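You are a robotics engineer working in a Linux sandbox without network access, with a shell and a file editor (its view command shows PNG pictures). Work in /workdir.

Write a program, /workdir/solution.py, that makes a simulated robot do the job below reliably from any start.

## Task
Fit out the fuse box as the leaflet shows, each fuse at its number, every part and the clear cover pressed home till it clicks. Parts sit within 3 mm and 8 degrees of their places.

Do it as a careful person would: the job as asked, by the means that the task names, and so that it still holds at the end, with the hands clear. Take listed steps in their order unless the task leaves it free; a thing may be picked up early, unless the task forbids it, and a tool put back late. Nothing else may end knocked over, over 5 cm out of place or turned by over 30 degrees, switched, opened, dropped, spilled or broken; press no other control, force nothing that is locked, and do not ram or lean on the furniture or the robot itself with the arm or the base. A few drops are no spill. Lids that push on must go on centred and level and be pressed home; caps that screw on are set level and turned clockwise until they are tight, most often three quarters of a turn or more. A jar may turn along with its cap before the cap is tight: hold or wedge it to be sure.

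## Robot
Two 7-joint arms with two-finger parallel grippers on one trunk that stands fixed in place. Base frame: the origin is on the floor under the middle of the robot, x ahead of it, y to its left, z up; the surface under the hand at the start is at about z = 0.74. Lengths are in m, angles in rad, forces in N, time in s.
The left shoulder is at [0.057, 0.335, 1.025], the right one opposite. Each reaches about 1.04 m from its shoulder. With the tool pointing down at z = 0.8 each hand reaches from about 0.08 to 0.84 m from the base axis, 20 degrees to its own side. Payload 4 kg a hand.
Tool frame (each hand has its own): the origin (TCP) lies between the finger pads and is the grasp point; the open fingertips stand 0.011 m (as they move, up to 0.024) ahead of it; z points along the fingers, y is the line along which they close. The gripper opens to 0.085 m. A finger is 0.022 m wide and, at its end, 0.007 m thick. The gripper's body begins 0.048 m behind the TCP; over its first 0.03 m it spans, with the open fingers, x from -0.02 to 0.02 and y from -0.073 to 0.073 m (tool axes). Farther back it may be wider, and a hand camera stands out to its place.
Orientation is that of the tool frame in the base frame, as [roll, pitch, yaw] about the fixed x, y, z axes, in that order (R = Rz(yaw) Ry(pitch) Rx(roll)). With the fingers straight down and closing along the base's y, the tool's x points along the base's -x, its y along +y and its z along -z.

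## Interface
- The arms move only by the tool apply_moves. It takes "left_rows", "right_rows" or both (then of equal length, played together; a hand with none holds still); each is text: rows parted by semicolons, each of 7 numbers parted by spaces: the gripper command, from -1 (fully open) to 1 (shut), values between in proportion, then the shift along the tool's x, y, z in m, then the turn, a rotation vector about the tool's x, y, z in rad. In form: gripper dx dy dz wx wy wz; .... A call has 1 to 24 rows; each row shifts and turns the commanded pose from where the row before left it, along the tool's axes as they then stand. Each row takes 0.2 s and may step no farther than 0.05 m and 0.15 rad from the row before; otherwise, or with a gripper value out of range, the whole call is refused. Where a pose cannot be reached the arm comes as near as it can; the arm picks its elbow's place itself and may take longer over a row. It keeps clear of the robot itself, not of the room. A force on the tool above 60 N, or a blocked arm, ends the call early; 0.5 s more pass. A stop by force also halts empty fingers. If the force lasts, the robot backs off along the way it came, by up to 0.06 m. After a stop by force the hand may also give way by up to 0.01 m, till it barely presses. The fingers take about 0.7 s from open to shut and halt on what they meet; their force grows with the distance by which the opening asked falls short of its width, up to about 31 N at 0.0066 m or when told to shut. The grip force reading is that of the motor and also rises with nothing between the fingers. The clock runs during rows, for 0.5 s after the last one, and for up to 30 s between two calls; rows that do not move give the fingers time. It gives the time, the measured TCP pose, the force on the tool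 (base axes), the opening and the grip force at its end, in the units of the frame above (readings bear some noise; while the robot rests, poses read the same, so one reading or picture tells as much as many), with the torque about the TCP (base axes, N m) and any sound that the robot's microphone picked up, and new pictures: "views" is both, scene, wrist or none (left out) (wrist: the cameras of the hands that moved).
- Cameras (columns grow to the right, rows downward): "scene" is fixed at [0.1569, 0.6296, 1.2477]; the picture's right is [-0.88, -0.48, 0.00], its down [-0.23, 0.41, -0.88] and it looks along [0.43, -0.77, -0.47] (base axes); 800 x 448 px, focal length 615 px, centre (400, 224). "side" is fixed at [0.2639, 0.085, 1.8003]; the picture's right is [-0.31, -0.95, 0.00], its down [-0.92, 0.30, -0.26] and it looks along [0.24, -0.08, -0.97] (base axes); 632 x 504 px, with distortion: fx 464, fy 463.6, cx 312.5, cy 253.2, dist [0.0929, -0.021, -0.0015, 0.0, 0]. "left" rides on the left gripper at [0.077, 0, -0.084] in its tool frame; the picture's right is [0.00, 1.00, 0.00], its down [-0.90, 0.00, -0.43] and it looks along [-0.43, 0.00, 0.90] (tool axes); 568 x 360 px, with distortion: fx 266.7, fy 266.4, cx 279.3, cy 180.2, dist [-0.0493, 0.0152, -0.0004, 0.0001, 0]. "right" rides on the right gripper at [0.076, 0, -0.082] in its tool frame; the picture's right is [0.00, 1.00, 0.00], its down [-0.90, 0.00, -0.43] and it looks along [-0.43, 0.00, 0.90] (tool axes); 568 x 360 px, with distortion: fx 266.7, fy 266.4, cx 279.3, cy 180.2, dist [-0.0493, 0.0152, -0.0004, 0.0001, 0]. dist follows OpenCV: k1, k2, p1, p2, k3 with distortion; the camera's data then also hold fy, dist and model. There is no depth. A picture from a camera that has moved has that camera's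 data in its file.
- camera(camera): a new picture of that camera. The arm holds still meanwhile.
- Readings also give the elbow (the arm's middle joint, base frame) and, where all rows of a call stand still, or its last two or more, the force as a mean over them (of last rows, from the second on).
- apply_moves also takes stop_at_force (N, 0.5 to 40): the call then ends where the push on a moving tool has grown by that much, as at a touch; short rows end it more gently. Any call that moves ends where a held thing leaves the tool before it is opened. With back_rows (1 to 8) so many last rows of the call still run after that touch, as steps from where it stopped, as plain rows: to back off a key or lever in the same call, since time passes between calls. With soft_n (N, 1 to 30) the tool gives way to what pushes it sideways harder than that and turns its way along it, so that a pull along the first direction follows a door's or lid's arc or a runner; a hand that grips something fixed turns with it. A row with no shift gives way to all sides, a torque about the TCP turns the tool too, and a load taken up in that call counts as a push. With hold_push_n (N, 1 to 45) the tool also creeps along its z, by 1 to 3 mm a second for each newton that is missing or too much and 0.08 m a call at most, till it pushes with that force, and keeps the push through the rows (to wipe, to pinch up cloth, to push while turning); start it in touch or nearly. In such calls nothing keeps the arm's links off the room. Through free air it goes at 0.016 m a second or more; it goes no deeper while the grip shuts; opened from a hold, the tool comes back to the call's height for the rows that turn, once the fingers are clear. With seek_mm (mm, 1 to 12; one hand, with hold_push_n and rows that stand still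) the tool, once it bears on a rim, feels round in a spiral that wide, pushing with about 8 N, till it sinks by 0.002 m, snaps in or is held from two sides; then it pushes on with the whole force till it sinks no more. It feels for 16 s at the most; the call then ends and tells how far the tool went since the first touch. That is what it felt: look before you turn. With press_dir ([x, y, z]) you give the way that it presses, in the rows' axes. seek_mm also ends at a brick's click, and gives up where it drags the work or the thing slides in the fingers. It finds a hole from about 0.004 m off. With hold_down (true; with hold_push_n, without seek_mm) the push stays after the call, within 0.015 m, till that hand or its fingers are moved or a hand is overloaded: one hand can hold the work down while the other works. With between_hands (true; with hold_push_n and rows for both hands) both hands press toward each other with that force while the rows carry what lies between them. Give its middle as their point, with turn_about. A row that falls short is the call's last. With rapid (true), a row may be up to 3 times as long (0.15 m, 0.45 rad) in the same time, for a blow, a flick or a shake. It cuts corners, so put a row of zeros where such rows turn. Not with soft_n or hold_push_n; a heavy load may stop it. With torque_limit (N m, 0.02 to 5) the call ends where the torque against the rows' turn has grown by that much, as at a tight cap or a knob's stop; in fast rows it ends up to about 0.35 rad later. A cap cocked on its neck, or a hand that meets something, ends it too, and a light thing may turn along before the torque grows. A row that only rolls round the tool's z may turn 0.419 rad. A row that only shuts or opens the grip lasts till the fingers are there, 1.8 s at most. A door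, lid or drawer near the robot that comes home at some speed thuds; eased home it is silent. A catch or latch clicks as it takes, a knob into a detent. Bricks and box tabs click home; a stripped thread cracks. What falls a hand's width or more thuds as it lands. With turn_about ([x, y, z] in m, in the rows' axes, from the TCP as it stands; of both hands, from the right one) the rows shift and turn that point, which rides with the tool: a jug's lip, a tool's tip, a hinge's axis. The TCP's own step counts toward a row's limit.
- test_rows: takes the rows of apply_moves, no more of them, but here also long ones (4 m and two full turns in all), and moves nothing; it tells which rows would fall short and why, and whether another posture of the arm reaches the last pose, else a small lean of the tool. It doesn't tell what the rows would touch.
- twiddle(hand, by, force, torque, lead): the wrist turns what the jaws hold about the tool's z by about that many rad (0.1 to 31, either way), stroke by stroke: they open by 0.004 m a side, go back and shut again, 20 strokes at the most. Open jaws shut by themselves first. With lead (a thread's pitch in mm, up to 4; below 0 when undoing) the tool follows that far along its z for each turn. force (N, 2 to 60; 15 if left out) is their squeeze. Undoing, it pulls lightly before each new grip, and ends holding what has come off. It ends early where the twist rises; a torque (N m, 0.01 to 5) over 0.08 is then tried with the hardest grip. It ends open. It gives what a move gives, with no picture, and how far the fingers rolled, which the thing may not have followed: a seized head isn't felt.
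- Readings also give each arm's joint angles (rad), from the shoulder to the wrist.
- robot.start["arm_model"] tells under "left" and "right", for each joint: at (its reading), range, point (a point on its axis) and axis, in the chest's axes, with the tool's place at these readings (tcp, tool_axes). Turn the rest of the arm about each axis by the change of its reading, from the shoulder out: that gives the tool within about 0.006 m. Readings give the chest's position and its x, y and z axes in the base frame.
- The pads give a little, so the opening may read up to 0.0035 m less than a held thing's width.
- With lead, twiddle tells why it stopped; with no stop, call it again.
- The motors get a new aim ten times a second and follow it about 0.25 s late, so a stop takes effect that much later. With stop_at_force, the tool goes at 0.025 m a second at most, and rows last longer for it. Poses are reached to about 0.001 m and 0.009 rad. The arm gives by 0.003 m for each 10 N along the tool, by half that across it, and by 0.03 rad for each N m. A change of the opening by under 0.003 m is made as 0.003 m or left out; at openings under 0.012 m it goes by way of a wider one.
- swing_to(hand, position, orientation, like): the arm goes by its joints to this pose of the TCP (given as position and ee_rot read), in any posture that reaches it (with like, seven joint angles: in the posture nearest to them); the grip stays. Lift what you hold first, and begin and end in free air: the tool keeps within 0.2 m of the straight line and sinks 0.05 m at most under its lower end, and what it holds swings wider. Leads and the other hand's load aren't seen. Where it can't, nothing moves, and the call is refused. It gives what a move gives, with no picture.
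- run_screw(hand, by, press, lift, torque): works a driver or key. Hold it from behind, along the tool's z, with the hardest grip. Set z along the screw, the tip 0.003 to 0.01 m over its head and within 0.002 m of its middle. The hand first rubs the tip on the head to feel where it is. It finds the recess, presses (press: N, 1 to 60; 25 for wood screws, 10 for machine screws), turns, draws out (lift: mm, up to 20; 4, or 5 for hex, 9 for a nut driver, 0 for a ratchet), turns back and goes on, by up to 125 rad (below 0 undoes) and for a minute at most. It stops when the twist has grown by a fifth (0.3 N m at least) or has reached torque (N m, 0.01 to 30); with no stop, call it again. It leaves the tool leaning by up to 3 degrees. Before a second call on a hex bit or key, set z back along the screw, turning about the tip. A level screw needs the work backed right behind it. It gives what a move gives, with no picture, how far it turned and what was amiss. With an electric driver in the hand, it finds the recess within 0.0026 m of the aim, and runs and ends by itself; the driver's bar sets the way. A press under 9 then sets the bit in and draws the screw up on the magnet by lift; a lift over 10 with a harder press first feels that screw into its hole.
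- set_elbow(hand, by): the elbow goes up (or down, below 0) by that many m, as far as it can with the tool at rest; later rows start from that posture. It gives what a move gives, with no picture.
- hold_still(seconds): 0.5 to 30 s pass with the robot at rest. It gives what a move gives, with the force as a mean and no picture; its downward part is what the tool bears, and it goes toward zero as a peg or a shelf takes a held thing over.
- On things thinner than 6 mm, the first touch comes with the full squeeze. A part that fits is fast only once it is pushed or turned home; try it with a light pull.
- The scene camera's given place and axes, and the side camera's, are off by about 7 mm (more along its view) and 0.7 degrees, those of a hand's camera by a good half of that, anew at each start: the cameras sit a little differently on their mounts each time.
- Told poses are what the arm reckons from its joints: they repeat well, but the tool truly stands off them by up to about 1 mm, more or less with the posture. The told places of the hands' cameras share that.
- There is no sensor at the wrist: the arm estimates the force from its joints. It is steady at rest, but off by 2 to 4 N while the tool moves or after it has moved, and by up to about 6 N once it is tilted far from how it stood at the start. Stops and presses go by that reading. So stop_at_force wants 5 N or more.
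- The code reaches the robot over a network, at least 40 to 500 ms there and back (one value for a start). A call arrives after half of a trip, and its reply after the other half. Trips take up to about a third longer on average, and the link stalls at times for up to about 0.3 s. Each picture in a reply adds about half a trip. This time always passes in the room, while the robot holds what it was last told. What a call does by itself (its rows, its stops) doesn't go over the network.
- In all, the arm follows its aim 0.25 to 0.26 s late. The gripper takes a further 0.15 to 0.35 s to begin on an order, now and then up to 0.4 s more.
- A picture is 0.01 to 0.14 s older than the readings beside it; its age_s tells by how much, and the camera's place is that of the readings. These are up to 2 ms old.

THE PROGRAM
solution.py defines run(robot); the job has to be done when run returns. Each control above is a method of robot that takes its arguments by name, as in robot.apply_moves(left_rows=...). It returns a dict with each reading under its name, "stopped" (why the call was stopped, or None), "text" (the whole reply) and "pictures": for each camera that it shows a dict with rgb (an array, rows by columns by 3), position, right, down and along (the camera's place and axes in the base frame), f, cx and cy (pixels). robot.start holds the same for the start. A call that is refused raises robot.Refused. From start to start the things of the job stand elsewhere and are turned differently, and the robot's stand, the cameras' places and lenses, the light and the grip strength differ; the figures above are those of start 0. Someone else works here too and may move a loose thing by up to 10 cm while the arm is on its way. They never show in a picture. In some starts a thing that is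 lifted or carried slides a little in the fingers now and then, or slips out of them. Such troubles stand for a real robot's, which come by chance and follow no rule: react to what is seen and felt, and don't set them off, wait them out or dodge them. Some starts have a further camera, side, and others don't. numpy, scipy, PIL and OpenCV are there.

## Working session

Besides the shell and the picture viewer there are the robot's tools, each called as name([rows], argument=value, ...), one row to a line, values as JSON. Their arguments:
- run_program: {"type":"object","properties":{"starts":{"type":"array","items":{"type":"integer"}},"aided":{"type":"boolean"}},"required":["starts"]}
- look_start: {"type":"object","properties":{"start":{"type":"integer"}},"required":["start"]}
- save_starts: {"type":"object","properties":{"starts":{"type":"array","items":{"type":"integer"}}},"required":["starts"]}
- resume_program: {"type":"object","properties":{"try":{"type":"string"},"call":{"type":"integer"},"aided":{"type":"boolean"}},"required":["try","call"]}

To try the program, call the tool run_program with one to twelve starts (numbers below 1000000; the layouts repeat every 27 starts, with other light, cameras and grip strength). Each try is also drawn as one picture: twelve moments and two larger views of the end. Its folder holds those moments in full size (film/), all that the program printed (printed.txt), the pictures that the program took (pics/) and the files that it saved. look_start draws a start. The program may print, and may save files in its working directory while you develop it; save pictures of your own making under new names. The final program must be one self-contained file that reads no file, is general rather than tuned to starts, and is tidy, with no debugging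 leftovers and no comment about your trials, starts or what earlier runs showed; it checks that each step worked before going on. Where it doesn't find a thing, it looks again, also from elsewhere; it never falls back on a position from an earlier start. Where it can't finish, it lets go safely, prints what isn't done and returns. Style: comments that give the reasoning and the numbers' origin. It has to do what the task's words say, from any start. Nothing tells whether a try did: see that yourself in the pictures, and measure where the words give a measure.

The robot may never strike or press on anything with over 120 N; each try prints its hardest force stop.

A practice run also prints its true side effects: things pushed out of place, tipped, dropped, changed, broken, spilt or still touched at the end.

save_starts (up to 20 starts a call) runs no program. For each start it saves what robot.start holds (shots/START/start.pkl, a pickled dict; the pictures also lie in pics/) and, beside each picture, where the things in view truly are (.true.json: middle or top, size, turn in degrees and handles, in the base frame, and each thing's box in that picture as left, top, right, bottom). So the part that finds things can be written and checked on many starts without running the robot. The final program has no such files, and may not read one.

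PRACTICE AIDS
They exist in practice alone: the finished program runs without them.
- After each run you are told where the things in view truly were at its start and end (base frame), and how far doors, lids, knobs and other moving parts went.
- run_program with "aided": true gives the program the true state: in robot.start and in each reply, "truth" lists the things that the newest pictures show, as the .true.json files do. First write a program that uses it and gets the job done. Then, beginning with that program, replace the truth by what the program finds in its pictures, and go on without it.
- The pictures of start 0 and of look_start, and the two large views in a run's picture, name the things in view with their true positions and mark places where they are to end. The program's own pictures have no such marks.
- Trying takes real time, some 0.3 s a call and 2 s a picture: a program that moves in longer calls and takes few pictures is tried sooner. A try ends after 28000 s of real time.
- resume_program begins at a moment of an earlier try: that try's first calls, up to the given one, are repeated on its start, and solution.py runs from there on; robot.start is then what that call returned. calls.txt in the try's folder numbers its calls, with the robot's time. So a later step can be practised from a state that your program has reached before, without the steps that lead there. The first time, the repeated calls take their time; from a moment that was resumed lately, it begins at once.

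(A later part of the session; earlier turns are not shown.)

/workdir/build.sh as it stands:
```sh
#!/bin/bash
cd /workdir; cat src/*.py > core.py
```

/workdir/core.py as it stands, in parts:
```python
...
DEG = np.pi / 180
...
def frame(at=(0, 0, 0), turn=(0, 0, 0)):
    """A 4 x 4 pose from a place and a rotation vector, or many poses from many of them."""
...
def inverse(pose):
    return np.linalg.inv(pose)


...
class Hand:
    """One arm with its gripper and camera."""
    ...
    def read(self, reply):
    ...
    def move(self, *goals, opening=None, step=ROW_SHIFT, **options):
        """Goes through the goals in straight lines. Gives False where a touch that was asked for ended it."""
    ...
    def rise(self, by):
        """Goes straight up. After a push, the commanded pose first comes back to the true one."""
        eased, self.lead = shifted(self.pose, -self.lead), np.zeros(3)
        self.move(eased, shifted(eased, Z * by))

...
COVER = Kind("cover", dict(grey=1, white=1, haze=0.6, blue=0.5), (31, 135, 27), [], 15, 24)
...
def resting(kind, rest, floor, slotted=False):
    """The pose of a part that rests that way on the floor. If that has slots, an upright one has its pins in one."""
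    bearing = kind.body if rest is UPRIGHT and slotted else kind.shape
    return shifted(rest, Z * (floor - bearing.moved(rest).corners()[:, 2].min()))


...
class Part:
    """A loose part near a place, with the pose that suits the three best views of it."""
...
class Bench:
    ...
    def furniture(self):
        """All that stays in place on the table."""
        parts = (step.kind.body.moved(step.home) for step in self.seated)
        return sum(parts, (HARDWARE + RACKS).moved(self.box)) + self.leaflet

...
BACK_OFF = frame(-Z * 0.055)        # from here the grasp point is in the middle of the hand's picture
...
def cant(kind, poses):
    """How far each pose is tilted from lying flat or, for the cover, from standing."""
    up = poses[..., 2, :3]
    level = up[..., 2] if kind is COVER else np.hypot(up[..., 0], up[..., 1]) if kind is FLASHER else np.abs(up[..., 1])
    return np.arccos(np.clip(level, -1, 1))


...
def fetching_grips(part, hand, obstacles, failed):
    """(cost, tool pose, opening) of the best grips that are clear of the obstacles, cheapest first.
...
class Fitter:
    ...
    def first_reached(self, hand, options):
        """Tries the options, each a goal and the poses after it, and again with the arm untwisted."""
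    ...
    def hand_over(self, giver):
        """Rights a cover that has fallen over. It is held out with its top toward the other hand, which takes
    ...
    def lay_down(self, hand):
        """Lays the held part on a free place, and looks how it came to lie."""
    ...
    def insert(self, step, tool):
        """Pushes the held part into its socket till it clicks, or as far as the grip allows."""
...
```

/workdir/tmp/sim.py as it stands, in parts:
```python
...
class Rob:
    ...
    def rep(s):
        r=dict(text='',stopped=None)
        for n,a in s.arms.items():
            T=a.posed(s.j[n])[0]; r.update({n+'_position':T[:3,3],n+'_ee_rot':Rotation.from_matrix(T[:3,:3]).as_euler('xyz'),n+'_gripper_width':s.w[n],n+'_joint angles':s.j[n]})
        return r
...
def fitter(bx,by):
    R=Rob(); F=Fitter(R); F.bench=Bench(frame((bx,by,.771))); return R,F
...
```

```bash
cd /workdir; cat src/e_parts.py
```

```text
# ---------------------------------------------------------------- the parts

class Kind:
    """A kind of part, with sizes in mm as measured in close pictures. Its frame has the origin in
    the middle of the body, x along the width, y through the thickness and z away from the pins."""

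    def __init__(self, name, colours, size, pins, grip, force):
        self.name, self.colours = name, colours
        self.size = np.array(size) * MM
        self.width, self.thickness, self.height = self.size
        self.body = Shape(np.eye(4), self.size / 2)
        pins = Shape.spans(*pins).moved(frame(-Z * self.height / 2)) if pins else Shape()
        self.shape = self.body + pins
        self.looks = [(self.body, colours), (pins, METAL)]      # the pieces that a camera sees
        self.pin_length = -self.shape.corners()[:, 2].min() - self.height / 2
        self.radius = np.linalg.norm(self.shape.corners(), axis=1).max()
        self.grip = grip * MM       # how far above the body's foot the fingertips take it
        self.force = force          # a little more than its catch takes (N)
        self.cloud = np.concatenate([place(pose, grid(*[np.linspace(-1, 1, 9)] * 3) * half)
                                     for pose, half in zip(self.shape.poses, self.shape.halves)])


def blades(inner, outer, length, rows=(0,)):
    return [((side * inner, side * outer), (y - 0.6, y + 0.6), (-length, 0)) for side in (-1, 1) for y in rows]


FUSES = {amps: Kind(f"{colour} {amps} A fuse", {colour: 1, "white": 0.4}, (19.6, 5.6, 13.3),
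                    blades(1.7, 7.4, 6.7), 10.5, 14)
         for amps, colour in {30: "green", 20: "yellow", 15: "blue", 10: "red", 5: "orange", 3: "purple"}.items()}
BLACK_RELAY, WHITE_RELAY = (Kind(f"{name} relay", {name: 1, "grey": grey}, (22, 15, 25.3),
                                 blades(2.1, 8, 7.7, (-4, 4)), 18, 20)
                            for name, grey in (("black", 0.45), ("white", 0.9)))
IGNITER = Kind("igniter", {"blue": 1}, (53.3, 24, 35.5), [((-14.5, 14.5), (-6, 6), (-11.5, 0))], 20, 24)
DIODE = Kind("diode", {"brown": 1}, (18, 10.6, 17), blades(1.7, 7.2, 7), 12, 18)
FLASHER = Kind("flasher", dict(white=1, grey=1, black=0.7), (28, 28, 33), blades(1.7, 9.1, 9), 20, 18)
# Its can shows grey where it mirrors the ceiling, and elsewhere whatever it lies on.
FLASHER.looks = [(Mirror.spans(((-14.1, 14.1), (-14.1, 14.1), (-11.5, 16))), FLASHER.colours),
                 (Can.spans(((-14, 14), (-14, 14), (-11.5, 16.5))), FLASHER.colours | dict(wood=0.5)),
                 (Can.spans(((-14.5, 14.5), (-14.5, 14.5), (-16.5, -11.5))), dict(black=1, grey=0.3)),
                 (FLASHER.looks[1][0], METAL | dict(black=0.55, wood=0.35))]
COVER = Kind("cover", dict(grey=1, white=1, haze=0.6, blue=0.5), (31, 135, 27), [], 15, 24)
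# Its top mirrors the ceiling, its long walls are fainter and its ends hardly show. The blue plate shows through it.
COVER.looks = [(Shape.spans(((-15.5, 15.5), (-67.5, 67.5), (12, 13.5))), COVER.colours),
               (Shape.spans(*[((x, x + 1.5), (-67.5, 67.5), (-13.5, 12)) for x in (-15.5, 14)]), COVER.colours | dict(haze=1))]
KINDS = [*FUSES.values(), BLACK_RELAY, WHITE_RELAY, FLASHER, IGNITER, DIODE, COVER]
LOOKALIKES = [(BLACK_RELAY, WHITE_RELAY, FLASHER, COVER), (FUSES[15], IGNITER)]

# The ways to rest on a level top; where the pins point sideways, they point along y.
FLAT, UPRIGHT, HEAD_DOWN = frame(turn=X * np.pi / 2), np.eye(4), frame(turn=X * np.pi)
ON_EDGE = FLAT @ frame(turn=Z * np.pi / 2)
HALF_TURN = frame(turn=Z * np.pi)       # every part looks and fits the same after this
PLAUSIBLE = 0.55        # a guess that stands out less than this from what is round it is dropped
RANDOM = np.random.default_rng(0)


def resting(kind, rest, floor, slotted=False):
    """The pose of a part that rests that way on the floor. If that has slots, an upright one has its pins in one."""
    bearing = kind.body if rest is UPRIGHT and slotted else kind.shape
    return shifted(rest, Z * (floor - bearing.moved(rest).corners()[:, 2].min()))


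class Sight:
    """The pixels of one view round a place, as rays, and how well each suits each piece of a part."""

    def __init__(self, view, kind, middle, bench):
        pitch, reach = place(inverse(view.pose), middle)[2] / view.focal[0], 1.25 * kind.radius + 6 * MM
        stride = int(reach / pitch / 60) + 1
        columns, rows = (np.arange(max(at - reach / pitch, 0), min(at + reach / pitch, size), stride).astype(int)
                         for at, size in zip(view.pixels(middle), view.size))
        patch = np.ix_(rows, columns)
        self.eye, self.kind, self.rays = view.eye, kind, view.rays(grid(rows, columns)[:, ::-1])
        self.pixel_area = (stride * pitch) ** 2

        def depth(shape):
            return (shape.near(middle, 2 * reach) + view.fingers).depths(self.eye, self.rays).min(0)

        @functools.cache
        def shown(name, fine):
            """How likely each ray shows this material, and the same where no known thing could have given it.
            The lettering on the case may pass for pins, but is too fine to pass for a body."""
            share = cv2.GaussianBlur(view.shows({name: 1}), (0, 0), 0.8)[patch].ravel()
            lettering = LABELS.moved(bench.box) if fine and name in NEUTRAL else Shape()
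            return np.array([share, share * np.isinf(depth(bench.lookalikes(view, name) + lettering))])

        # A ray counts 1 if it tells of the piece, -1 if it shows another colour, -0.3 if it is explained already.
        shares = [sum(shown(name, number > 0) * weight for name, weight in colours.items())
                  for number, (_, colours) in enumerate(kind.looks)]
        self.suits = [0.7 * own + 1.3 * telling - 1 for own, telling in shares]
        self.telling, self.screen = 2 * shares[0][1] - 1, depth(bench.fixtures())

    def covered(self, poses, picks=slice(None), grown=0.0):
        """For each piece of the part and each pose, the rays that meet this piece first."""
        rays = self.rays[picks]
        depths = np.array([shape.grown(grown).moved(poses).depths(self.eye, rays)
                           .reshape(-1, len(shape.poses), len(rays)).min(1) for shape, _ in self.kind.looks])
        return (depths == depths.min(0)) & (depths < self.screen[picks])

    def scores(self, poses, picks=slice(None)):
        """The area that suits the part at each pose, less the area that doesn't."""
        return self.pixel_area * sum(hit @ suit[picks] for hit, suit in zip(self.covered(poses, picks), self.suits))

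    def ranks(self, poses):
        """Like scores, but quicker: only a sample of the rays on which the poses differ is cast."""
        hits = self.covered(poses[:6])
        picks = np.flatnonzero((hits != hits[:, :1]).any((0, 1)))
        return max(1, len(picks) / 400) * self.scores(poses, RANDOM.permutation(np.r_[picks, 0])[:400])

    def contrast(self, pose):
        """The area in sight of those pieces that differ from wood, and how much better their colour
        suits there than in a band round the part (1 at best)."""
        inside = self.covered(pose)[:, 0] & [["wood" not in colours] for _, colours in self.kind.looks]
        near, far = (self.covered(pose, grown=by * MM).any((0, 1)) for by in (2, 5))
        inner, outer = ((values * zone).sum() / max(zone.sum(), 1)
                        for values, zone in ((self.suits, inside), (self.telling, far & ~near)))
        return inside.sum() * self.pixel_area, (inner - outer) / 2


def polish(sights, pose, axes, spread, rounds, fault=lambda poses: 0):
    """Improves a pose by the cross-entropy method: random steps (mm and degrees, in the given axes,
    about the part's middle), of which the best set the next round's middle and spread."""
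    pivot = frame(pose[:3, 3], turn_of(axes))

    def stepped(steps):
        return pivot @ frame(steps[..., :3], steps[..., 3:]) @ inverse(pivot) @ pose

    mean, scatter = np.zeros(6), np.diag((spread * np.repeat([MM, DEG], 3)) ** 2)
    for _ in range(rounds):
        steps = RANDOM.multivariate_normal(np.zeros(6), scatter, 24, method="eigh", check_valid="ignore")
        steps = np.stack([steps, -steps], 1).reshape(-1, 6)
        poses = stepped(mean + steps)
        best = steps[np.argsort(fault(poses) - sum(sight.ranks(poses) for sight in sights))[:10]]
        mean, scatter = mean + best.mean(0), 0.3 * scatter + 0.7 * best.T @ best / len(best)
    return stepped(mean)


class Part:
    """A loose part near a place, with the pose that suits the three best views of it."""

    def __init__(self, kind, middle, views, bench, careful=False):
        self.kind, self.inspected = kind, careful
        self.views = sorted((view for view in views if view.faces(middle)), key=lambda view: view.rating(middle))[:3]
        sights = [Sight(view, kind, middle, bench) for view in self.views]
        fixtures = bench.fixtures().near(middle, 3 * kind.radius)

        def scores(poses):
            return sum(sight.scores(poses) for sight in sights)

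        def merit(fit):
            # Nearly all parts lie flat, so another way of resting has to suit a twentieth better.
            return scores(fit[0])[0] * (1 if fit[2] is FLAT else 0.95)

        # What seems to lie on a rack or a socket may lie beside it, on the table or on the case.
        floor, ground = (1 - shape.depths(np.r_[middle[:2], 1], -Z[None]).min(initial=1 - bench.table)
                         for shape in (fixtures, CASE.grown((-4 * MM, -4 * MM, 0)).moved(bench.box)))
        floors = {floor, ground} if floor > ground + 5 * MM else {floor}
        rests = [UPRIGHT] if kind is COVER else [FLAT, UPRIGHT, HEAD_DOWN] + [ON_EDGE] * (kind is not FLASHER)
        headings = frame(np.r_[middle[:2], 0], np.outer(np.arange(0, 180, 15) * DEG, Z))
        roll, shift, fits = 30 * (kind is FLASHER), 2 + 0.08 * kind.radius / MM, []
        for rest, floor in itertools.product(rests, floors):
            pose = resting(kind, rest, floor, slotted=floor > ground + 7 * MM and floor > TABLE + 12 * MM)
            first = headings[sum(sight.ranks(headings @ pose) for sight in sights).argmax()]
            # The body's outline hardly tells which end has the pins, so all four ways get a chance.
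            for quarter in range(4 if abs(rest[2, 2]) < 0.5 else 1):
                axes = first @ frame(turn=Z * quarter * np.pi / 2)
                spread = [shift, shift, 0, 0, roll * (rest is FLAT), 8]
                fits.append((polish(sights, axes @ pose, axes, spread, 4), rest is FLAT, rest))
        likely = sorted(fits, key=merit)[-4:]
        fits = [(polish(sights, pose, level_axes(pose), [0.8, 0.8, 0, 0, roll * flat / 2, 2], 8), flat, rest)
                for pose, flat, rest in likely[-2:]]
        self.pose, _, self.rest = max(fits, key=merit)
        self.crowded = kind.shape.gaps(self.pose, (RACKS + HARDWARE).moved(bench.box))[0] < 3 * MM
        if self.crowded and len(sights) > 1 and careful:
            # It may lean on what it touches. It can neither sink into that nor float above it.
            slotless = (TABLE_TOP + HARDWARE).moved(bench.box).near(middle, 3 * kind.radius)

            def fault(poses):
                sunk = -np.minimum(kind.body.gaps(poses, fixtures), kind.shape.gaps(poses, slotless))
                afloat = kind.shape.gaps(poses, fixtures)
                return len(sights) * kind.radius * (1.5 * np.maximum(sunk - MM, 0) + 0.7 * np.maximum(afloat - MM, 0))

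            poses = np.array([polish(sights, shifted(pose, 3 * MM * Z), np.eye(4), [2, 2, 2.5, 18, 18, 8], 16, fault)
                              for pose, _, _ in likely + fits])
            worth = scores(poses) - fault(poses)
            if worth.max() > 1.03 * (scores(self.pose) - fault(self.pose))[0]:
                self.pose, self.rest = poses[worth.argmax()], None
        if kind is FLASHER and careful:
            self.find_roll(sights)
        self.score = scores(self.pose)[0] / len(sights)
        self.area, self.quality = self.standing_out(sights)
        if kind is COVER and bench.steps[-1].attempts > 1:      # it may have fallen over since
            if careful:
                self.find_opening(bench)
            else:
                self.doubt()

    def find_roll(self, sights):
        """Turns the flasher about its axis till its blades fit. Each view may be shifted a little by itself."""
        shifts = frame(grid(*[(-0.7 * MM, 0, 0.7 * MM)] * 2, [0]))
        foot = place(self.pose, -Z * self.kind.height / 2)
        for rolls in (np.arange(-90, 90, 10), np.arange(-12, 13, 2)):
            poses, total = self.pose @ frame(turn=np.outer(rolls * DEG, Z)), 0
            for sight in sights:
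                picks = np.linalg.norm(np.cross(unit(sight.rays), foot - sight.eye), axis=1) < 15 * MM
                if picks.any():
                    total = total + np.max([sight.scores(shift @ poses, picks) for shift in shifts], 0)
            self.pose = poses[np.convolve(np.pad(total, 1, "edge"), (1, 2, 1), "valid").argmax()]

    def find_opening(self, bench):
        """Rolls the cover about its length to where its opening is: a ray through that meets one wall instead of two,
        and is tinted less. It takes a view from either side to tell."""
        sides = place(inverse(self.pose), [view.eye for view in self.views])[:, 0]
        if self.crowded or sides.min() > -0.04 or sides.max() < 0.04:
            return
        poses = self.pose @ frame(turn=np.outer(np.arange(4) * np.pi / 2, Y))
        mouths, paleness = Shape.spans(((-14, 14), (-67, 67), (-14, -13))).moved(poses), 0
        points = place(self.pose, grid(np.arange(-12, 13, 2), np.arange(-45, 46, 5), np.arange(-11, 12, 2)) * MM)
        for view in self.views:
            behind = view.on_level(view.pixels(points), bench.table)
            behind = behind[view.sees(behind, bench.furniture())]
            tint = map_coordinates(view.tint, view.pixels(behind).T[::-1], order=1)
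            through = np.isfinite(mouths.depths(view.eye, behind - view.eye))
            paleness = paleness + through @ (tint.sum() / max(len(tint), 1) - tint)
        if paleness.argmax():
            self.pose, self.rest = resting(COVER, poses[paleness.argmax()], bench.table), None

    def standing_out(self, sights):
        areas, contrasts = np.transpose([sight.contrast(self.pose) for sight in sights])
        return areas.max(), areas @ contrasts / max(areas.sum(), 1e-9)

    def track(self, view, bench):
        """Trims the pose to a new close view. Gives whether the part lies as was thought."""
        sight, before = Sight(view, self.kind, self.middle, bench), self.pose
        # One view may be too flat to tell the heading, so a heading that came from three close ones stays.
        self.pose = polish([sight], before, np.eye(4), [1.5, 1.5, 0, 0, 0, 0 if self.inspected else 3], 10)
        distance, angle = apart(before, self.pose)
        if distance > 6 * MM or angle > 12 * DEG or self.standing_out([sight])[1] < 0.45:
            # A side that lies in the shade may pass for wood, and so lead the fit astray.
            self.pose = before
            return self.inspected and self.standing_out([sight])[1] > 0.15
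        if self.inspected or self.kind is COVER:
            return True
        # Seen from afar, the wrong side may have been taken for the one with the pins.
        turned = frame(self.middle, np.outer((1, 2, 3), Z * np.pi / 2)) @ shifted(self.pose, -self.middle)
        rivals = np.array([polish([sight], pose, np.eye(4), [1.5, 1.5, 0, 0, 0, 1], 4) for pose in turned])
        sights = [sight] + [Sight(earlier, self.kind, self.middle, bench) for earlier in self.views]
        own, *others = sum(sight.scores(np.r_[[self.pose], rivals]) for sight in sights)
        return own > 0.98 * max(others)

    def doubt(self):
        """Notes that its pose is not to be relied on till it has been looked at closely again."""
        self.rest, self.inspected = None, False

    @property
    def lies_free(self):
        """Whether it rests on the open table in its usual way."""
        return self.rest is (UPRIGHT if self.kind is COVER else FLAT) and not self.crowded

    @property
    def needs_a_look(self):
        """Whether the pose, or the kind, may be wrong. A plainly seen part stands out by 0.8 or more, but
        the flasher's blades and the igniter's plug are hard to make out from afar."""
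        return not self.inspected and (not self.lies_free or self.kind in (FLASHER, IGNITER) or self.quality < 0.75)

    @property
    def middle(self):
        return self.pose[:3, 3]

    def shape(self):
        return self.kind.shape.moved(self.pose)

    def overlaps(self, other):
        return self.kind.body.gaps(self.pose, other.shape())[0] < -3 * MM


def has_shifted(view, kind, pose):
    """Whether a fuse that is held upright has slid or turned in the fingers. Down the picture its side
    and its top are two bands on the table; their bounds tell its place, and their widths its turn."""
    across, up = view.tool[:3, 1], pose[:3, 2]
    near = np.cross(up, across)
    near *= np.sign(near @ (view.eye - pose[:3, 3]))
    slides, turns = grid(np.arange(-8, 8, 0.1) * MM, np.arange(-30, 18) * DEG).T
    poses = frame(pose[:3, 3] + np.outer(slides, up), np.outer(turns, np.cross(near, up)))
    edges = np.array([near * y * kind.thickness / 2 + up * z * kind.height / 2 for y, z in ((1, -1), (1, 1), (-1, 1))])
    bounds = view.pixels(edges @ poses[:, :3, :3].transpose(0, 2, 1) + poses[:, None, :3, 3])[..., 1]
    rows = np.arange(bounds.min() - 2, bounds.max() + 2, 0.1)
    columns = view.pixels(pose[:3, 3] + np.outer(np.linspace(-0.4, 0.4, 17) * kind.width, across))[:, 0]
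    tones = np.median(np.log(view.colours(np.stack(np.meshgrid(columns, rows), -1)) + 15), 1)
    tones -= 0.6 * tones.mean(1, keepdims=True)     # hue counts for more than brightness
    sums = np.cumsum(np.r_[[np.zeros(3)], tones - tones.mean(0)], 0)
    bounds = np.pad(np.searchsorted(rows, bounds), ((0, 0), (1, 1)), constant_values=(0, len(rows)))
    best = ((np.diff(sums[bounds], axis=1) ** 2).sum(-1) / np.maximum(np.diff(bounds), 1)).sum(1).argmax()
    # Blur widens the bright top, so that a fuse that sits true reads as -1.8 +- 0.9 mm and -9 +- 1.5 degrees.
    return abs(slides[best] + 1.8 * MM) > 4 * MM or abs(turns[best] + 9 * DEG) > 4.5 * DEG


def level_axes(pose):
    """Level axes whose y points the way of the part's pins or, if it stands, of its own y."""
    way = -pose[:3, 2] if abs(pose[2, 2]) < 0.9 else pose[:3, 1]
    return frame(turn=Z * np.arctan2(-way[0], way[1]))
```

```bash
cd /workdir; cat src/c_see.py; cat xl.py
```

```text
# ---------------------------------------------------------------- pictures

# Each material as a line from shade to glint in log(R/G), log(B/G) and log brightness, all taken
# against the table's wood in the same picture, which cancels the camera's colour cast.
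MATERIALS = {
    "wood": [(0.03, -0.03, -0.9), (0, 0, -0.3), (-0.06, 0.09, -0.3), (0, 0, 0), (0.02, -0.07, 0.25), (-0.03, 0, 0.65)],
    "black": [(-0.02, 0.08, -1.9), (-0.09, 0.17, -1.35), (-0.23, 0.38, -1.6), (-0.23, 0.38, -0.5)],
    "grey": [(-0.16, 0.25, -0.38), (-0.2, 0.3, -0.3), (-0.23, 0.35, 0.25)],
    "white": [(-0.22, 0.33, 0.45), (-0.22, 0.35, 1.1)],
    "green": [(-1.3, -0.55, -0.9), (-0.9, -0.25, -0.2), (-0.5, 0.1, 0.4)],
    "blue": [(-1.1, 1.05, -0.7), (-0.8, 1.0, -0.1), (-0.38, 0.65, 0.6)],
    "purple": [(0.3, 0.9, -0.7), (0.38, 1.2, 0.1), (0, 0.66, 0.55)],
    "red": [(1.3, 0.25, -0.7), (0.9, 0.36, -0.15), (0.15, 0.36, 0.45)],
    "brown": [(0.27, -0.14, -0.7), (0.22, -0.04, -0.3), (0.14, 0.14, 0)],
    "orange": [(0.32, -0.75, -0.3), (0.24, -0.4, 0.15), (0.15, -0.1, 0.4), (0, 0.2, 0.67)],
    "yellow": [(-0.1, -1.8, -0.5), (-0.11, -1.1, 0.15), (-0.13, -0.35, 0.6), (-0.16, -0.1, 0.8)]}
NEUTRAL = dict(black=1, grey=1, white=1)
METAL = NEUTRAL | dict(wood=0.25)       # bright pins often mirror the wood


class View:
    """A picture from a hand's camera, with the lens and the pose that belong to it."""

    def __init__(self, picture, hand):
        self.rgb = np.uint8(picture["rgb"])
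        self.size = np.array(self.rgb.shape[1::-1])
        self.focal = np.array([picture["f"], picture.get("fy", picture["f"])])
        self.centre = np.array([picture["cx"], picture["cy"]])
        self.dist = np.array(picture.get("dist", np.zeros(5)), float)
        axes = np.transpose([picture["right"], picture["down"], picture["along"]])
        self.told = frame(picture["position"] - hand.bias, Rotation.from_matrix(axes).as_rotvec())
        self.hand, self.tool = hand, hand.pose
        self.fingers = (finger_shape(hand.opening).grown(0.7 * MM) + PALM).moved(hand.pose)
        self.slack = np.zeros(6)    # how far the arm truly stood off its told pose

    @property
    def pose(self):
        return nudged(nudged(self.told, self.hand.mount), self.slack)

    @property
    def eye(self):
        return self.pose[:3, 3]

    def pixels(self, points):
        local = place(inverse(self.pose), points)
        # Points behind the camera or far out of view are kept out of the picture.
        flat = np.clip(local[..., :2] / np.maximum(local[..., 2:], 1e-6), -2, 2)
        x, y = flat[..., 0], flat[..., 1]
        k1, k2, p1, p2, k3 = self.dist
        r2 = x * x + y * y
        swell = 1 + r2 * (k1 + r2 * (k2 + r2 * k3))
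        bent = np.stack([x * swell + 2 * p1 * x * y + p2 * (r2 + 2 * x * x),
                         y * swell + 2 * p2 * x * y + p1 * (r2 + 2 * y * y)], -1)
        return bent * self.focal + self.centre

    def rays(self, pixels):
        flat = (np.reshape(pixels, (-1, 1, 2)) - self.centre) / self.focal
        flat = cv2.undistortPoints(flat, np.eye(3), self.dist).reshape(-1, 2)
        return np.c_[flat, np.ones(len(flat))] @ self.pose[:3, :3].T

    def on_level(self, pixels, z):
        """Where the rays of these pixels meet the level plane at height z."""
        rays = self.rays(pixels)
        return self.eye + rays * ((z - self.eye[2]) / np.minimum(rays[:, 2:], -1e-3))

    def sees(self, points, screen=Shape(), border=6):
        """Whether each point is in the picture and hidden neither by this hand nor by the screen."""
        pixels = self.pixels(points)
        inside = ((pixels > border) & (pixels < self.size - 1 - border)).all(-1)
        return inside & ~(self.fingers + screen).hides(points, self.eye)

    def faces(self, point):
        """Whether the point is in the picture, near and seen from above: within 0.5 m and 55 degrees."""
        ray, pixel = self.eye - point, self.pixels(point)
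        return ((pixel > 8) & (pixel < self.size - 8)).all() and np.linalg.norm(ray) < min(0.5, ray[2] / 0.57)

    def rating(self, point):
        """Less is better: the point's distance, and more for each of its neighbours that is out of sight."""
        return np.linalg.norm(self.eye - point) + (~self.sees(point + grid(*[(-0.015, 0.015)] * 2, [0]))).sum() * 0.1

    def colours(self, pixels):
        rows, columns = pixels[..., 1], pixels[..., 0]
        return np.stack([map_coordinates(self.rgb[..., k], [rows, columns], float, order=1, mode="nearest")
                         for k in range(3)], -1)

    def plan(self, image, pose, xs, ys):
        """An image as it falls on the x-y plane of a pose: a row for each x, a column for each y."""
        points = np.stack(np.meshgrid(xs, ys, 0, indexing="ij"), -1)[:, :, 0]
        return cv2.remap(image, np.float32(self.pixels(place(pose, points))), None, cv2.INTER_LINEAR,
                         borderMode=cv2.BORDER_REPLICATE)

    def tones(self):
        """Each pixel's three values as MATERIALS has them."""
        red, green, blue = np.moveaxis(np.log(cv2.GaussianBlur(np.float32(self.rgb), (0, 0), 0.6) + 3), -1, 0)
        tones = np.stack([red - green, blue - green, (red + green + blue) / 3], -1)
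        wood = np.float32([0.24, -0.38, 4.45])      # as an uncast camera shows it
        like_wood = (np.abs(tones - wood) < (0.14, 0.18, 0.6)).all(-1)
        return tones - (np.median(tones[like_wood], 0) if like_wood.mean() > 0.03 else wood)

    def tint(self):
        """How much bluer than wood each pixel is. Each wall of the clear cover adds 0.22, a stain 0.14 at most."""
        return cv2.GaussianBlur(self.tones[..., 1] - self.tones[..., 0], (0, 0), 1)

    def materials(self):
        """For each material, how likely each pixel shows it, from 0 to 255. Haze is wood behind the cover."""
        weights = np.float32([1, 0.75, 0.3])        # shading changes brightness most and red least
        tones, gaps = self.tones.reshape(-1, 3) * weights, []
        for knots in MATERIALS.values():
            knots, gap = np.float32(knots) * weights, np.inf
            for a, b in zip(knots, knots[1:]):
                off = tones - a
                share = np.clip(off @ (b - a) / ((b - a) @ (b - a)), 0, 1)
                off -= share[:, None] * (b - a)
                gap = np.minimum(gap, np.einsum("ij,ij->i", off, off))
            gaps.append(np.sqrt(gap))
        likes = np.exp((np.min(gaps, 0) - gaps) / 0.03)
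        maps = dict(zip(MATERIALS, np.uint8(255 * likes / likes.sum(0)).reshape(-1, *self.tint.shape)))
        return maps | dict(haze=np.uint8(maps["wood"] * np.interp(self.tint, (0.14, 0.21), (0, 1))))

    def shows(self, colours):
        """How well each pixel suits these materials, each of which has a weight up to 1."""
        return sum(self.materials[name] * np.float32(weight / 255) for name, weight in colours.items())


class Edges:
    """Points on a model's edges, each with the edge's direction, the way out of the model, and
    whether it is brighter (1) or darker (-1) inside than outside (0: not known)."""

    def __init__(self, table):
        self.table = np.reshape(table, (-1, 10))
        self.points, self.along, self.out = self.table[:, :3], self.table[:, 3:6], self.table[:, 6:9]
        self.sign = self.table[:, 9]

    @staticmethod
    def line(a, b, out, sign=0, pitch=1.5 * MM):
        # The last 0.8 mm at each end are left out, since the blur rounds the corners.
        length = np.linalg.norm(b - a)
        count = int(np.clip((length - 1.6 * MM) / pitch + 1, 1, 24))
        along = (b - a) / length
        steps = ((np.arange(count) + 0.5) / count - 0.5) * max(length - 1.6 * MM, 0)
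        return [np.r_[(a + b) / 2 + along * step, along, out, sign] for step in steps]

    @classmethod
    def rim(cls, x, y, z, half_x, half_y, sign):
        """A level rectangle, in mm."""
        middle, rows = np.array([x, y, z]) * MM, []
        for out, reach, along in ((X, half_x, Y * half_y), (Y, half_y, X * half_x)):
            for side in (-1, 1):
                at = middle + side * out * reach * MM
                rows += cls.line(at - along * MM, at + along * MM, side * out, sign, 3 * MM)
        return rows

    def only(self, keep):
        return Edges(self.table[keep])

    def in_picture(self, view, pose):
        """Pixel and outward normal of each point."""
        pixels, ahead, outside = view.pixels(place(pose, [self.points, self.points + self.along * MM,
                                                          self.points + self.out * MM]))
        normals = unit(ahead - pixels)[:, ::-1] * (-1, 1)
        return pixels, normals * np.where(((outside - pixels) * normals).sum(1) < 0, -1, 1)[:, None]


def steps_across(view, pixels, normals, sign, offsets):
    """How sharply the colour changes across each edge point, at these offsets (pixels) from it."""
    spots = pixels[:, None] + normals[:, None] * offsets[:, None]
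    across = normals[:, None] * 0.75
    along = across[..., ::-1] * (-1, 1)
    change = sum(view.colours(spots - across + k * along) - view.colours(spots + across + k * along)
                 for k in (-1, 0, 1)) / 3
    grey = change.mean(-1)
    # Hue counts double where the sign isn't known: shadows change the brightness alone.
    either = np.sqrt(grey ** 2 + 4 * change.var(-1))
    return np.where(sign[:, None] == 0, either, grey * sign[:, None])


def snap(view, pose, edges, reach):
    """Moves each edge point to the sharpest step within reach (pixels). Gives the points, the
    pixels found, their normals and a weight that is 0 where no step shows."""
    pixels, normals = edges.in_picture(view, pose)
    offsets = np.arange(-reach, reach + 0.01, 0.25)
    steps = steps_across(view, pixels, normals, edges.sign, offsets)
    steps = cv2.GaussianBlur(steps, (9, 1), 2, borderType=cv2.BORDER_REPLICATE) if len(steps) else steps
    peaks = (steps[:, 1:-1] >= steps[:, :-2]) & (steps[:, 1:-1] > steps[:, 2:])
    liked = peaks * steps[:, 1:-1] * np.exp(-0.5 * (offsets[1:-1] / reach) ** 2)
    best, rows = liked.argmax(1) + 1, np.arange(len(steps))
    before, top, after = (steps[rows, best + k] for k in (-1, 0, 1))
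    fine = np.clip(0.5 * (before - after) / np.minimum(before - 2 * top + after, -1e-6), -1, 1)
    weight = np.clip((top - 2) / 8, 0, 1) * (liked.max(1) > 0)      # grain is about 2 grey levels
    return edges.points, pixels + normals * (offsets[best] + 0.25 * fine)[:, None], normals, weight


def adjust(sightings, unknowns, spreads, reaches):
    """Fits the unknowns (arrays, changed in place) to the edges in the pictures.

    sightings() lists (view, function that gives the model's pose, edges). Each unknown is drawn
    toward 0 by its spread. Gives, for each sighting, the share of its edge points that fit."""
    spreads = np.concatenate(spreads).astype(float)
    slots = [(array, k) for array in unknowns for k in range(len(array))]
    for reach in reaches:
        found = [(view, pose, snap(view, pose(), edges, reach)) for view, pose, edges in sightings()]
        weight = np.concatenate([marks[3] for _, _, marks in found])

        def misses():
            return np.concatenate([((view.pixels(place(pose(), points)) - pixels) * normals).sum(1)
                                   for view, pose, (points, pixels, normals, _) in found])

        miss, slope = misses(), []
        for array, k in slots:
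            array[k] += 0.01
            slope.append((misses() - miss) / 0.01)
            array[k] -= 0.01
        slope, now, step = np.transpose(slope), np.concatenate(unknowns), np.zeros(len(slots))
        for width in reach / np.array([2, 3, 4, 5]):
            # Neighbouring points err together, so each counts as good to one pixel only.
            trust = weight / (1 + ((miss + slope @ step) / width) ** 2)
            step = -np.linalg.solve(slope.T @ (slope * trust[:, None]) + np.diag(spreads ** -2),
                                    slope.T @ (trust * miss) + now / spreads ** 2)
        for (array, k), change in zip(slots, step):
            array[k] += change
    good = (np.abs(misses()) < 0.7) & (weight > 0.2)
    ends = np.cumsum([len(marks[3]) for _, _, marks in found])
    return [part.mean() if len(part) else 0.0 for part in np.split(good, ends[:-1])]
# experiment helpers on top of core
from core import *
import pickle,time,os,glob,json
np.set_printoptions(suppress=True,precision=2,linewidth=170)
def shot(h,tag):
    pic=h.robot.camera(camera=h.name)['pictures'][h.name]
    pickle.dump(dict(pic=pic,p=h.pose[:3,3],R=h.pose[:3,:3],w=h.opening,hand=h.name),open(tag+'.pkl','wb'))
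    return View(pic,h)
class H:
    def __init__(s,name='right',mount=None): s.name=name; s.bias=np.zeros(3); s.mount=np.zeros(6) if mount is None else np.array(mount,float)
def mk(f,hs):
    d=pickle.load(open(f,'rb')); h=hs[d['hand']] if isinstance(hs,dict) else hs
    h.pose=np.eye(4); h.pose[:3,:3]=d['R']; h.pose[:3,3]=d['p']; h.opening=d['w']; v=View(d['pic'],h); v.file=f; return v
def truth(s):
    T={}
    for f in glob.glob(f'/workdir/shots/{s}/pics/*.true.json'):
        for t in json.load(open(f))['things']: T[(t['name'],tuple(t['centre']))]=t
    return list(T.values())
def start_no(): return int(os.getcwd().split('start')[-1])
def save(name,rgb,sc=1,gam=1):
    im=(255*(np.clip(rgb,0,255)/255)**gam).astype(np.uint8)
    if sc!=1: im=cv2.resize(im,None,fx=sc,fy=sc,interpolation=cv2.INTER_CUBIC if sc>1 else cv2.INTER_AREA)
    cv2.imwrite(name,im[...,::-1])
def tile(ims,cols):
    h=max(i.shape[0] for i in ims); w=max(i.shape[1] for i in ims)
    ims=[cv2.copyMakeBorder(i,0,h-i.shape[0],0,w-i.shape[1],0) for i in ims]
    while len(ims)%cols: ims.append(np.zeros_like(ims[0]))
    return np.vstack([np.hstack(ims[i:i+cols]) for i in range(0,len(ims),cols)])
def rundir(s): return glob.glob(f'/workdir/runs/02[45]_start{s}')[0]
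def hands(s):
    C=pickle.load(open('/workdir/tmp/cal.pkl','rb')); hs={}
    for n in('left','right'):
        m,b=C.get((s,n),(None,C[s,'right' if (s,'right') in C else 'left'][1])); hs[n]=H(n,m); hs[n].box=b
    return hs
def views(s,pat='*'):
    hs=hands(s); return [mk(f,hs) for f in sorted(glob.glob(f'{rundir(s)}/{pat}.pkl'))]
SS=[1,2,6,7,9,11,14,15,20,23,26]
def draw(im,v,shape,col=(0,255,0),sc=1,off=(0,0)):
    C=shape.corners().reshape(-1,8,3)
    for c in C:
        if (place(inverse(v.pose),c)[:,2]<.02).any(): continue
        for a in range(8):
            for b in (1,2,4):
                if not a&b:
                    p=(v.pixels(np.linspace(c[a],c[a|b],6))-off+.5)*sc-.5
                    if np.abs(p).max()<3000: cv2.polylines(im,[np.int32(p*16)],False,col,1,cv2.LINE_AA,4)
def crop(v,at,r,sc,shapes=(),gam=.7):
    u=np.round(v.pixels(np.array(at))).astype(int); u=np.clip(u,0,v.size); im=cv2.copyMakeBorder(v.rgb,r,r,r,r,0)[u[1]:u[1]+2*r,u[0]:u[0]+2*r]
    im=np.uint8(np.clip(cv2.resize(255*(im/255)**gam,None,fx=sc,fy=sc,interpolation=cv2.INTER_CUBIC),0,255))
    for s,c in zip(shapes,[(0,255,0),(255,0,255),(0,255,255)]): draw(im,v,s,c,sc,u-r)
    return im
PAL=dict(haze=(0,0,0),wood=(225,215,190),black=(0,0,0),grey=(120,120,120),white=(255,255,255),green=(0,200,0),blue=(0,80,255),purple=(170,0,220),red=(255,0,0),brown=(120,50,0),orange=(255,140,0),yellow=(255,255,0))
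def classmap(v): return sum(m[...,None]*np.float32(PAL[k]) for k,m in v.materials.items())
def kind_of(t):
    n=t['name'].split(); return next(k for k in KINDS if k.name.split()[-1]==n[-1] and (n[-1] not in('fuse','relay') or k.name.split()[0]==n[0]))
def ctr(p): return place(p.pose,-Z*p.kind.pin_length/2)
RN={id(None):'free',id(FLAT):'flat',id(UPRIGHT):'up',id(HEAD_DOWN):'down',id(ON_EDGE):'edge'}
def load(run,n):
    d=pickle.load(open(glob.glob(f'/workdir/runs/{run}*/v{n:04d}.pkl')[0],'rb')); h=H(d['hand'],d['mount']); h.box=d['box']; h.bias=d.get('bias',h.bias)
    h.pose=np.eye(4); h.pose[:3,:3]=d['R']; h.pose[:3,3]=d['p']; h.opening=d['w']; v=View(d['pic'],h); v.d=d; v.n=n
    v.kind=None if d['kind'] is None else KINDS[d['kind']]; v.held=d['held']
    return v
def bench_of(v):
    B=Bench(v.hand.box)
    for k,p in v.d['seated']: min((s for s in B.steps if s.kind is KINDS[k]),key=lambda s:apart(s.home,p if 'bias' in v.d else B.box@p)[0]).done=True
    B.leaflet=Shape(*v.d['leaflet'])
    for k,pose in v.d['loose']:
        p=Part.__new__(Part); p.kind=KINDS[k]; p.pose=pose; p.inspected=False; p.area=p.score=1e-4; p.quality=.8; p.rest=None; B.loose.append(p)
    return B
def looks(run,pat):
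    import re
    return [int(l.split()[0]) for l in open(glob.glob(f'/workdir/runs/{run}*/log.txt')[0]) if l[0].isdigit() and re.search(pat+r'\S* look',l)]
def lab(im,t): cv2.putText(im,str(t),(2,12),0,.4,(255,255,0)); return im
def truth_near(v,at):
    T=v.d['truth']; T=T['things'] if isinstance(T,dict) else T
    return min(T,key=lambda q:np.linalg.norm(q['centre']-np.array(at)))
```

```bash
cd /workdir; ./build.sh; cat > tmp/ho.py <<'E'
import sys; sys.path.insert(0,'/workdir/tmp')
from sim import *
for bx,by in ((.55,0),(.6,.05)):
  for gname in ('right','left'):
    for roll in (90,-90,180):
      for flip in (0,1):
        R,F=fitter(bx,by); g=getattr(F,gname)
        # cover resting with that roll on the table, gripped from above
        pose=frame((.42,-.2 if gname=='right' else .3,0))@resting(COVER,frame(turn=Y*roll*DEG),.74)
        p=Part.__new__(Part); p.kind=COVER; p.pose=pose; p.rest=None; p.inspected=True; p.crowded=False
        G=fetching_grips(p,g,F.bench.furniture(),[])
        if not G: print('no grips'); continue
        c,T,o=G[min(flip*3,len(G)-1)]
        g.asked=o
        ok=F.first_reached(g,[(T@BACK_OFF,T)])
        g.move(T); w=.027 if abs(roll)==90 else .031
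        R.w[gname]=w; g.read(R.rep()); g.kind=COVER; g.held=inverse(g.pose)@pose; g.taken_at=g.pose; g.rise(.045)
        t=F.left if g is F.right else F.right
        _m=Hand.move
        def mv(self,*a,opening=None,**k):
            if opening is not None: R.w[self.name]=.031 if opening==0 else opening
            return _m(self,*a,opening=opening,**k)
        Hand.move=mv
        try:
            h=F.hand_over(g); P=h.pose@h.held
            print(bx,gname,roll,flip,'cost %.1f'%c,'ok',h.name,'held',h.held[:3,3]*1e3,'z',h.held[:3,2],'rows',R.rows,'sw',R.swings, 'tool z',h.pose[:3,2],end=' ')
            _td=Hand.touch_down; Hand.touch_down=lambda s,T,*a,**k: s.move(T) or True
            _lk=Hand.look; Hand.look=lambda s:None; F.bench.notice=lambda *a,**k:None
            hl=h.held; _lg=Hand.let_go
            def lg(s,r): print('laid',(s.pose@s.held)[:3,3],'cant',cant(COVER,s.pose@s.held)/DEG); s.kind=None
            Hand.let_go=lg
            F.lay_down(h); Hand.let_go=_lg
        except Setback as e: print(bx,gname,roll,flip,'FAIL',e)
        Hand.move=_m
E
time python tmp/ho.py
```

```text
0.55 right 90 0 cost 10.6 ok left held [50.   -0.   25.13] z [ 0. -0. -1.] rows 63 sw 0 tool z [ 0.   -0.71 -0.71] laid [0.42 0.12 0.75] cant 5.297526158765151e-05
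0.55 right 90 1 cost 10.9 ok left held [50.    0.   25.14] z [-0. -0. -1.] rows 59 sw 0 tool z [-0.   -0.71 -0.71] laid [0.4  0.1  0.75] cant 4.524194806600234e-05
0.55 right -90 0 cost 10.6 ok left held [50.    0.   25.13] z [ 0. -0. -1.] rows 69 sw 0 tool z [-0.   -0.71 -0.71] laid [0.42 0.12 0.75] cant 6.120431673660573e-05
0.55 right -90 1 FAIL the arm cannot hold it out
0.55 right 180 0 cost 9.1 ok left held [50.   -0.   25.13] z [-0.  0. -1.] rows 83 sw 0 tool z [-0. -1. -0.] laid [0.42 0.1  0.75] cant 1.9487745835180195e-05
0.55 right 180 1 FAIL the arm cannot hold it out
0.55 left 90 0 cost 10.6 ok right held [50.   -0.   25.14] z [-0.  0. -1.] rows 59 sw 0 tool z [ 0.    0.71 -0.71] laid [0.42 0.12 0.75] cant 1.0966921055636708e-05
0.55 left 90 1 FAIL the arm cannot hold it out
0.55 left -90 0 cost 10.6 ok right held [-50.     0.    25.14] z [ 0. -0. -1.] rows 63 sw 0 tool z [-0.    0.71 -0.71] laid [0.42 0.1  0.75] cant 3.898484167449459e-05
0.55 left -90 1 cost 10.9 ok right held [-50.    -0.    25.13] z [ 0. -0. -1.] rows 70 sw 0 tool z [-0.    0.71 -0.71] laid [0.42 0.1  0.75] cant 3.99544174214061e-05
0.55 left 180 0 cost 9.1 ok right held [50.    0.   25.13] z [-0. -0. -1.] rows 59 sw 0 tool z [-0.  1. -0.] laid [0.42 0.12 0.75] cant 4.166030477972305e-05
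0.55 left 180 1 FAIL the arm cannot hold it out
0.6 right 90 0 cost 10.6 ok left held [50.   -0.   25.13] z [ 0. -0. -1.] rows 63 sw 0 tool z [ 0.   -0.71 -0.71] laid [0.41 0.11 0.75] cant 5.2954617853054175e-05
0.6 right 90 1 cost 10.9 ok left held [50.    0.   25.14] z [-0. -0. -1.] rows 59 sw 0 tool z [-0.   -0.71 -0.71] laid [0.41 0.11 0.75] cant 4.522583339120226e-05
0.6 right -90 0 cost 10.6 ok left held [50.    0.   25.13] z [ 0. -0. -1.] rows 69 sw 0 tool z [-0.   -0.71 -0.71] laid [0.43 0.11 0.75] cant 6.103735219438836e-05
0.6 right -90 1 FAIL the arm cannot hold it out
0.6 right 180 0 cost 9.1 ok left held [50.   -0.   25.13] z [-0.  0. -1.] rows 83 sw 0 tool z [-0. -1. -0.] laid [0.41 0.09 0.75] cant 1.8646697895850028e-05
0.6 right 180 1 FAIL the arm cannot hold it out
0.6 left 90 0 cost 10.6 ok right held [50.   -0.   25.14] z [-0.  0. -1.] rows 59 sw 0 tool z [ 0.    0.71 -0.71] laid [0.43 0.11 0.75] cant 1.1197136397927998e-05
0.6 left 90 1 FAIL the arm cannot hold it out
0.6 left -90 0 cost 10.6 ok right held [-50.     0.    25.14] z [ 0. -0. -1.] rows 63 sw 0 tool z [-0.    0.71 -0.71] laid [0.43 0.09 0.75] cant 3.9106188296647495e-05
0.6 left -90 1 cost 10.9 ok right held [-50.    -0.    25.13] z [ 0. -0. -1.] rows 70 sw 0 tool z [-0.    0.71 -0.71] laid [0.41 0.13 0.75] cant 4.1317704996975536e-05
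0.6 left 180 0 cost 9.1 ok right held [50.    0.   25.13] z [-0. -0. -1.] rows 59 sw 0 tool z [-0.  1. -0.] laid [0.41 0.11 0.75] cant 3.207053848123908e-05
0.6 left 180 1 FAIL the arm cannot hold it out
real	0m11.604s
user	0m11.408s
sys	0m0.172s
```

```bash
cd /workdir; cat tmp/cov2.py | head -40; cat inline.py; cat sm.py; ls runs | cut -c1-3 | uniq -c | tail -12
```

```text
from xl import *
def tr(v):
    T=v.d['truth']; T=T['things'] if isinstance(T,dict) else T; return [t for t in T if 'cover' in t['name']]
sets=((160,(146,149,152,156,159)),(160,(181,184,187,191,194)),(162,(172,175,178,182,185)),(161,(143,146,149,153,156)),(162,(139,142,145,149,152)),(162,(207,210,213,217,220)),(163,(172,175,178,182,185)),(161,(178,181,184,188,191)),(161,(213,216,219,223,226)),(161,(244,247,250,254,257)))
def open_side(pose,views):
    # points on the four long faces; a ray through the opening meets one wall instead of two
    faces=Shape.spans(((-11,11),(-55,55),(13,14)))
    rolls=np.arange(4)*np.pi/2; total=np.zeros(4)
    for v in views:
        pts=place(pose,grid(np.linspace(-12,12,13),np.linspace(-45,45,19),np.linspace(-11,11,12))*MM); pts=pts[v.sees(pts)]
        c=np.log(v.colours(v.pixels(pts))+3); tint=c[:,2]-c[:,0]; tint-=tint.mean()
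        for k,r in enumerate(rolls):
            mouth=Shape.spans(((-14,14),(-67,67),(-14,-13))).moved(pose@frame(turn=Y*r))
            through=np.isfinite(mouth.depths(v.eye,pts-v.eye)[0])
            total[k]-=(tint*through).mean()
    return total
if __name__=='__main__':
  ims=[]
  for s,ns in sets:
    V=[load(f'040_start{s}',n) for n in ns]; t=tr(V[0])[0]; at=np.array(t['centre'])
    B=bench_of(V[0]); B.loose=[]
    p=Part(COVER,at,V[1:4],B,careful=True)
    print(s,ns[0],t['yaw'],t['tilt'],'x axis',p.pose[:3,0].round(),'all',open_side(p.pose,V[1:4])*1e3,'each',[ (open_side(p.pose,[v])*1e3).round().tolist() for v in V[2:]])
    if ns[0] in(146,143,178,139,213,172):
      for v in V:
        c=np.log(cv2.GaussianBlur(np.float32(v.rgb),(0,0),1.2)+3); ti=c[...,2]-c[...,0]; ti-=np.median(ti)
        w=View.__new__(View); w.__dict__.update(v.__dict__); w.rgb=cv2.applyColorMap(np.uint8(np.clip(ti/.6+.1,0,1)*255),cv2.COLORMAP_TURBO)[...,::-1].copy(); ims.append(lab(crop(w,at,130,1,gam=1),f'{s} {v.n}'))
  for s,n in ((162,243),(163,206)):
        v=load(f'040_start{s}',n); c=np.log(cv2.GaussianBlur(np.float32(v.rgb),(0,0),1.2)+3); ti=c[...,2]-c[...,0]; ti-=np.median(ti)
        w=View.__new__(View); w.__dict__.update(v.__dict__); w.rgb=cv2.applyColorMap(np.uint8(np.clip(ti/.6+.1,0,1)*255),cv2.COLORMAP_TURBO)[...,::-1].copy(); ims.append(lab(crop(w,(.41,0,.75),130,1,gam=1),f'{s} {v.n}'))
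  save('tmp/a.png',tile(ims,5),.6)
# builds a one-file practice version: the program plus the logging harness
src=open('core.py').read(); dev=open('dev.py').read()
open('solution.py','w').write("import os\nos.environ.setdefault('OMP_NUM_THREADS','1'); os.environ.setdefault('OPENBLAS_NUM_THREADS','1')\nimport sys,types\nSRC="+repr(src)+"\ncore=types.ModuleType('core'); sys.modules['core']=core; exec(compile(SRC,'core.py','exec'),core.__dict__)\n"+dev+"\ndef run(robot): main(robot)\n")
import sys,glob,re,itertools
for d in sorted(glob.glob(f'/workdir/runs/{sys.argv[1]}*'),key=lambda d:int(d.split('start')[-1])):
    try: L=[l.rstrip() for l in open(d+'/log.txt') if l.startswith('##')]
    except FileNotFoundError: continue
    out=[]; ok=0
    for l in L:
        m=re.match(r'## (\d+) t=(\d+) cpu=(\d+) real=(\d+) (.*)',l); n,t,c,r,msg=m.groups()
        if msg=='end': out.append((f'ok={ok} t={t} cpu={c} real={r}',n)); continue
        if 'is home' in msg or msg.startswith('fetched'): ok+=1; continue
        for a,b in {'it does not lie as was thought':'LIE','the fingers did not close on it as planned':'CLOSE','it slipped out of the fingers':'SLIP','it does not go in':'NOTIN','no hand can get at it':'NOHAND',' A fuse':'','All parts are fitted and have clicked home.':'ALL','the fingers met something on the way down':'MET',' arm stopped: stopped in':''}.items(): msg=msg.replace(a,b)
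        out.append((msg[:90],n))
    s=int(d.split('start')[-1])
    print(f'{s}(L{s%27})','|',' | '.join(f"{k}@{g[0][1]}"+(f"x{len(g)}" if len(g)>1 else '') for k,g in ((k,list(g)) for k,g in itertools.groupby(out,key=lambda e:e[0]))))
     12 035
      3 036
      4 037
     12 038
     12 039
     12 040
     12 041
     12 042
      4 043
      4 044
      6 045
     12 046
```

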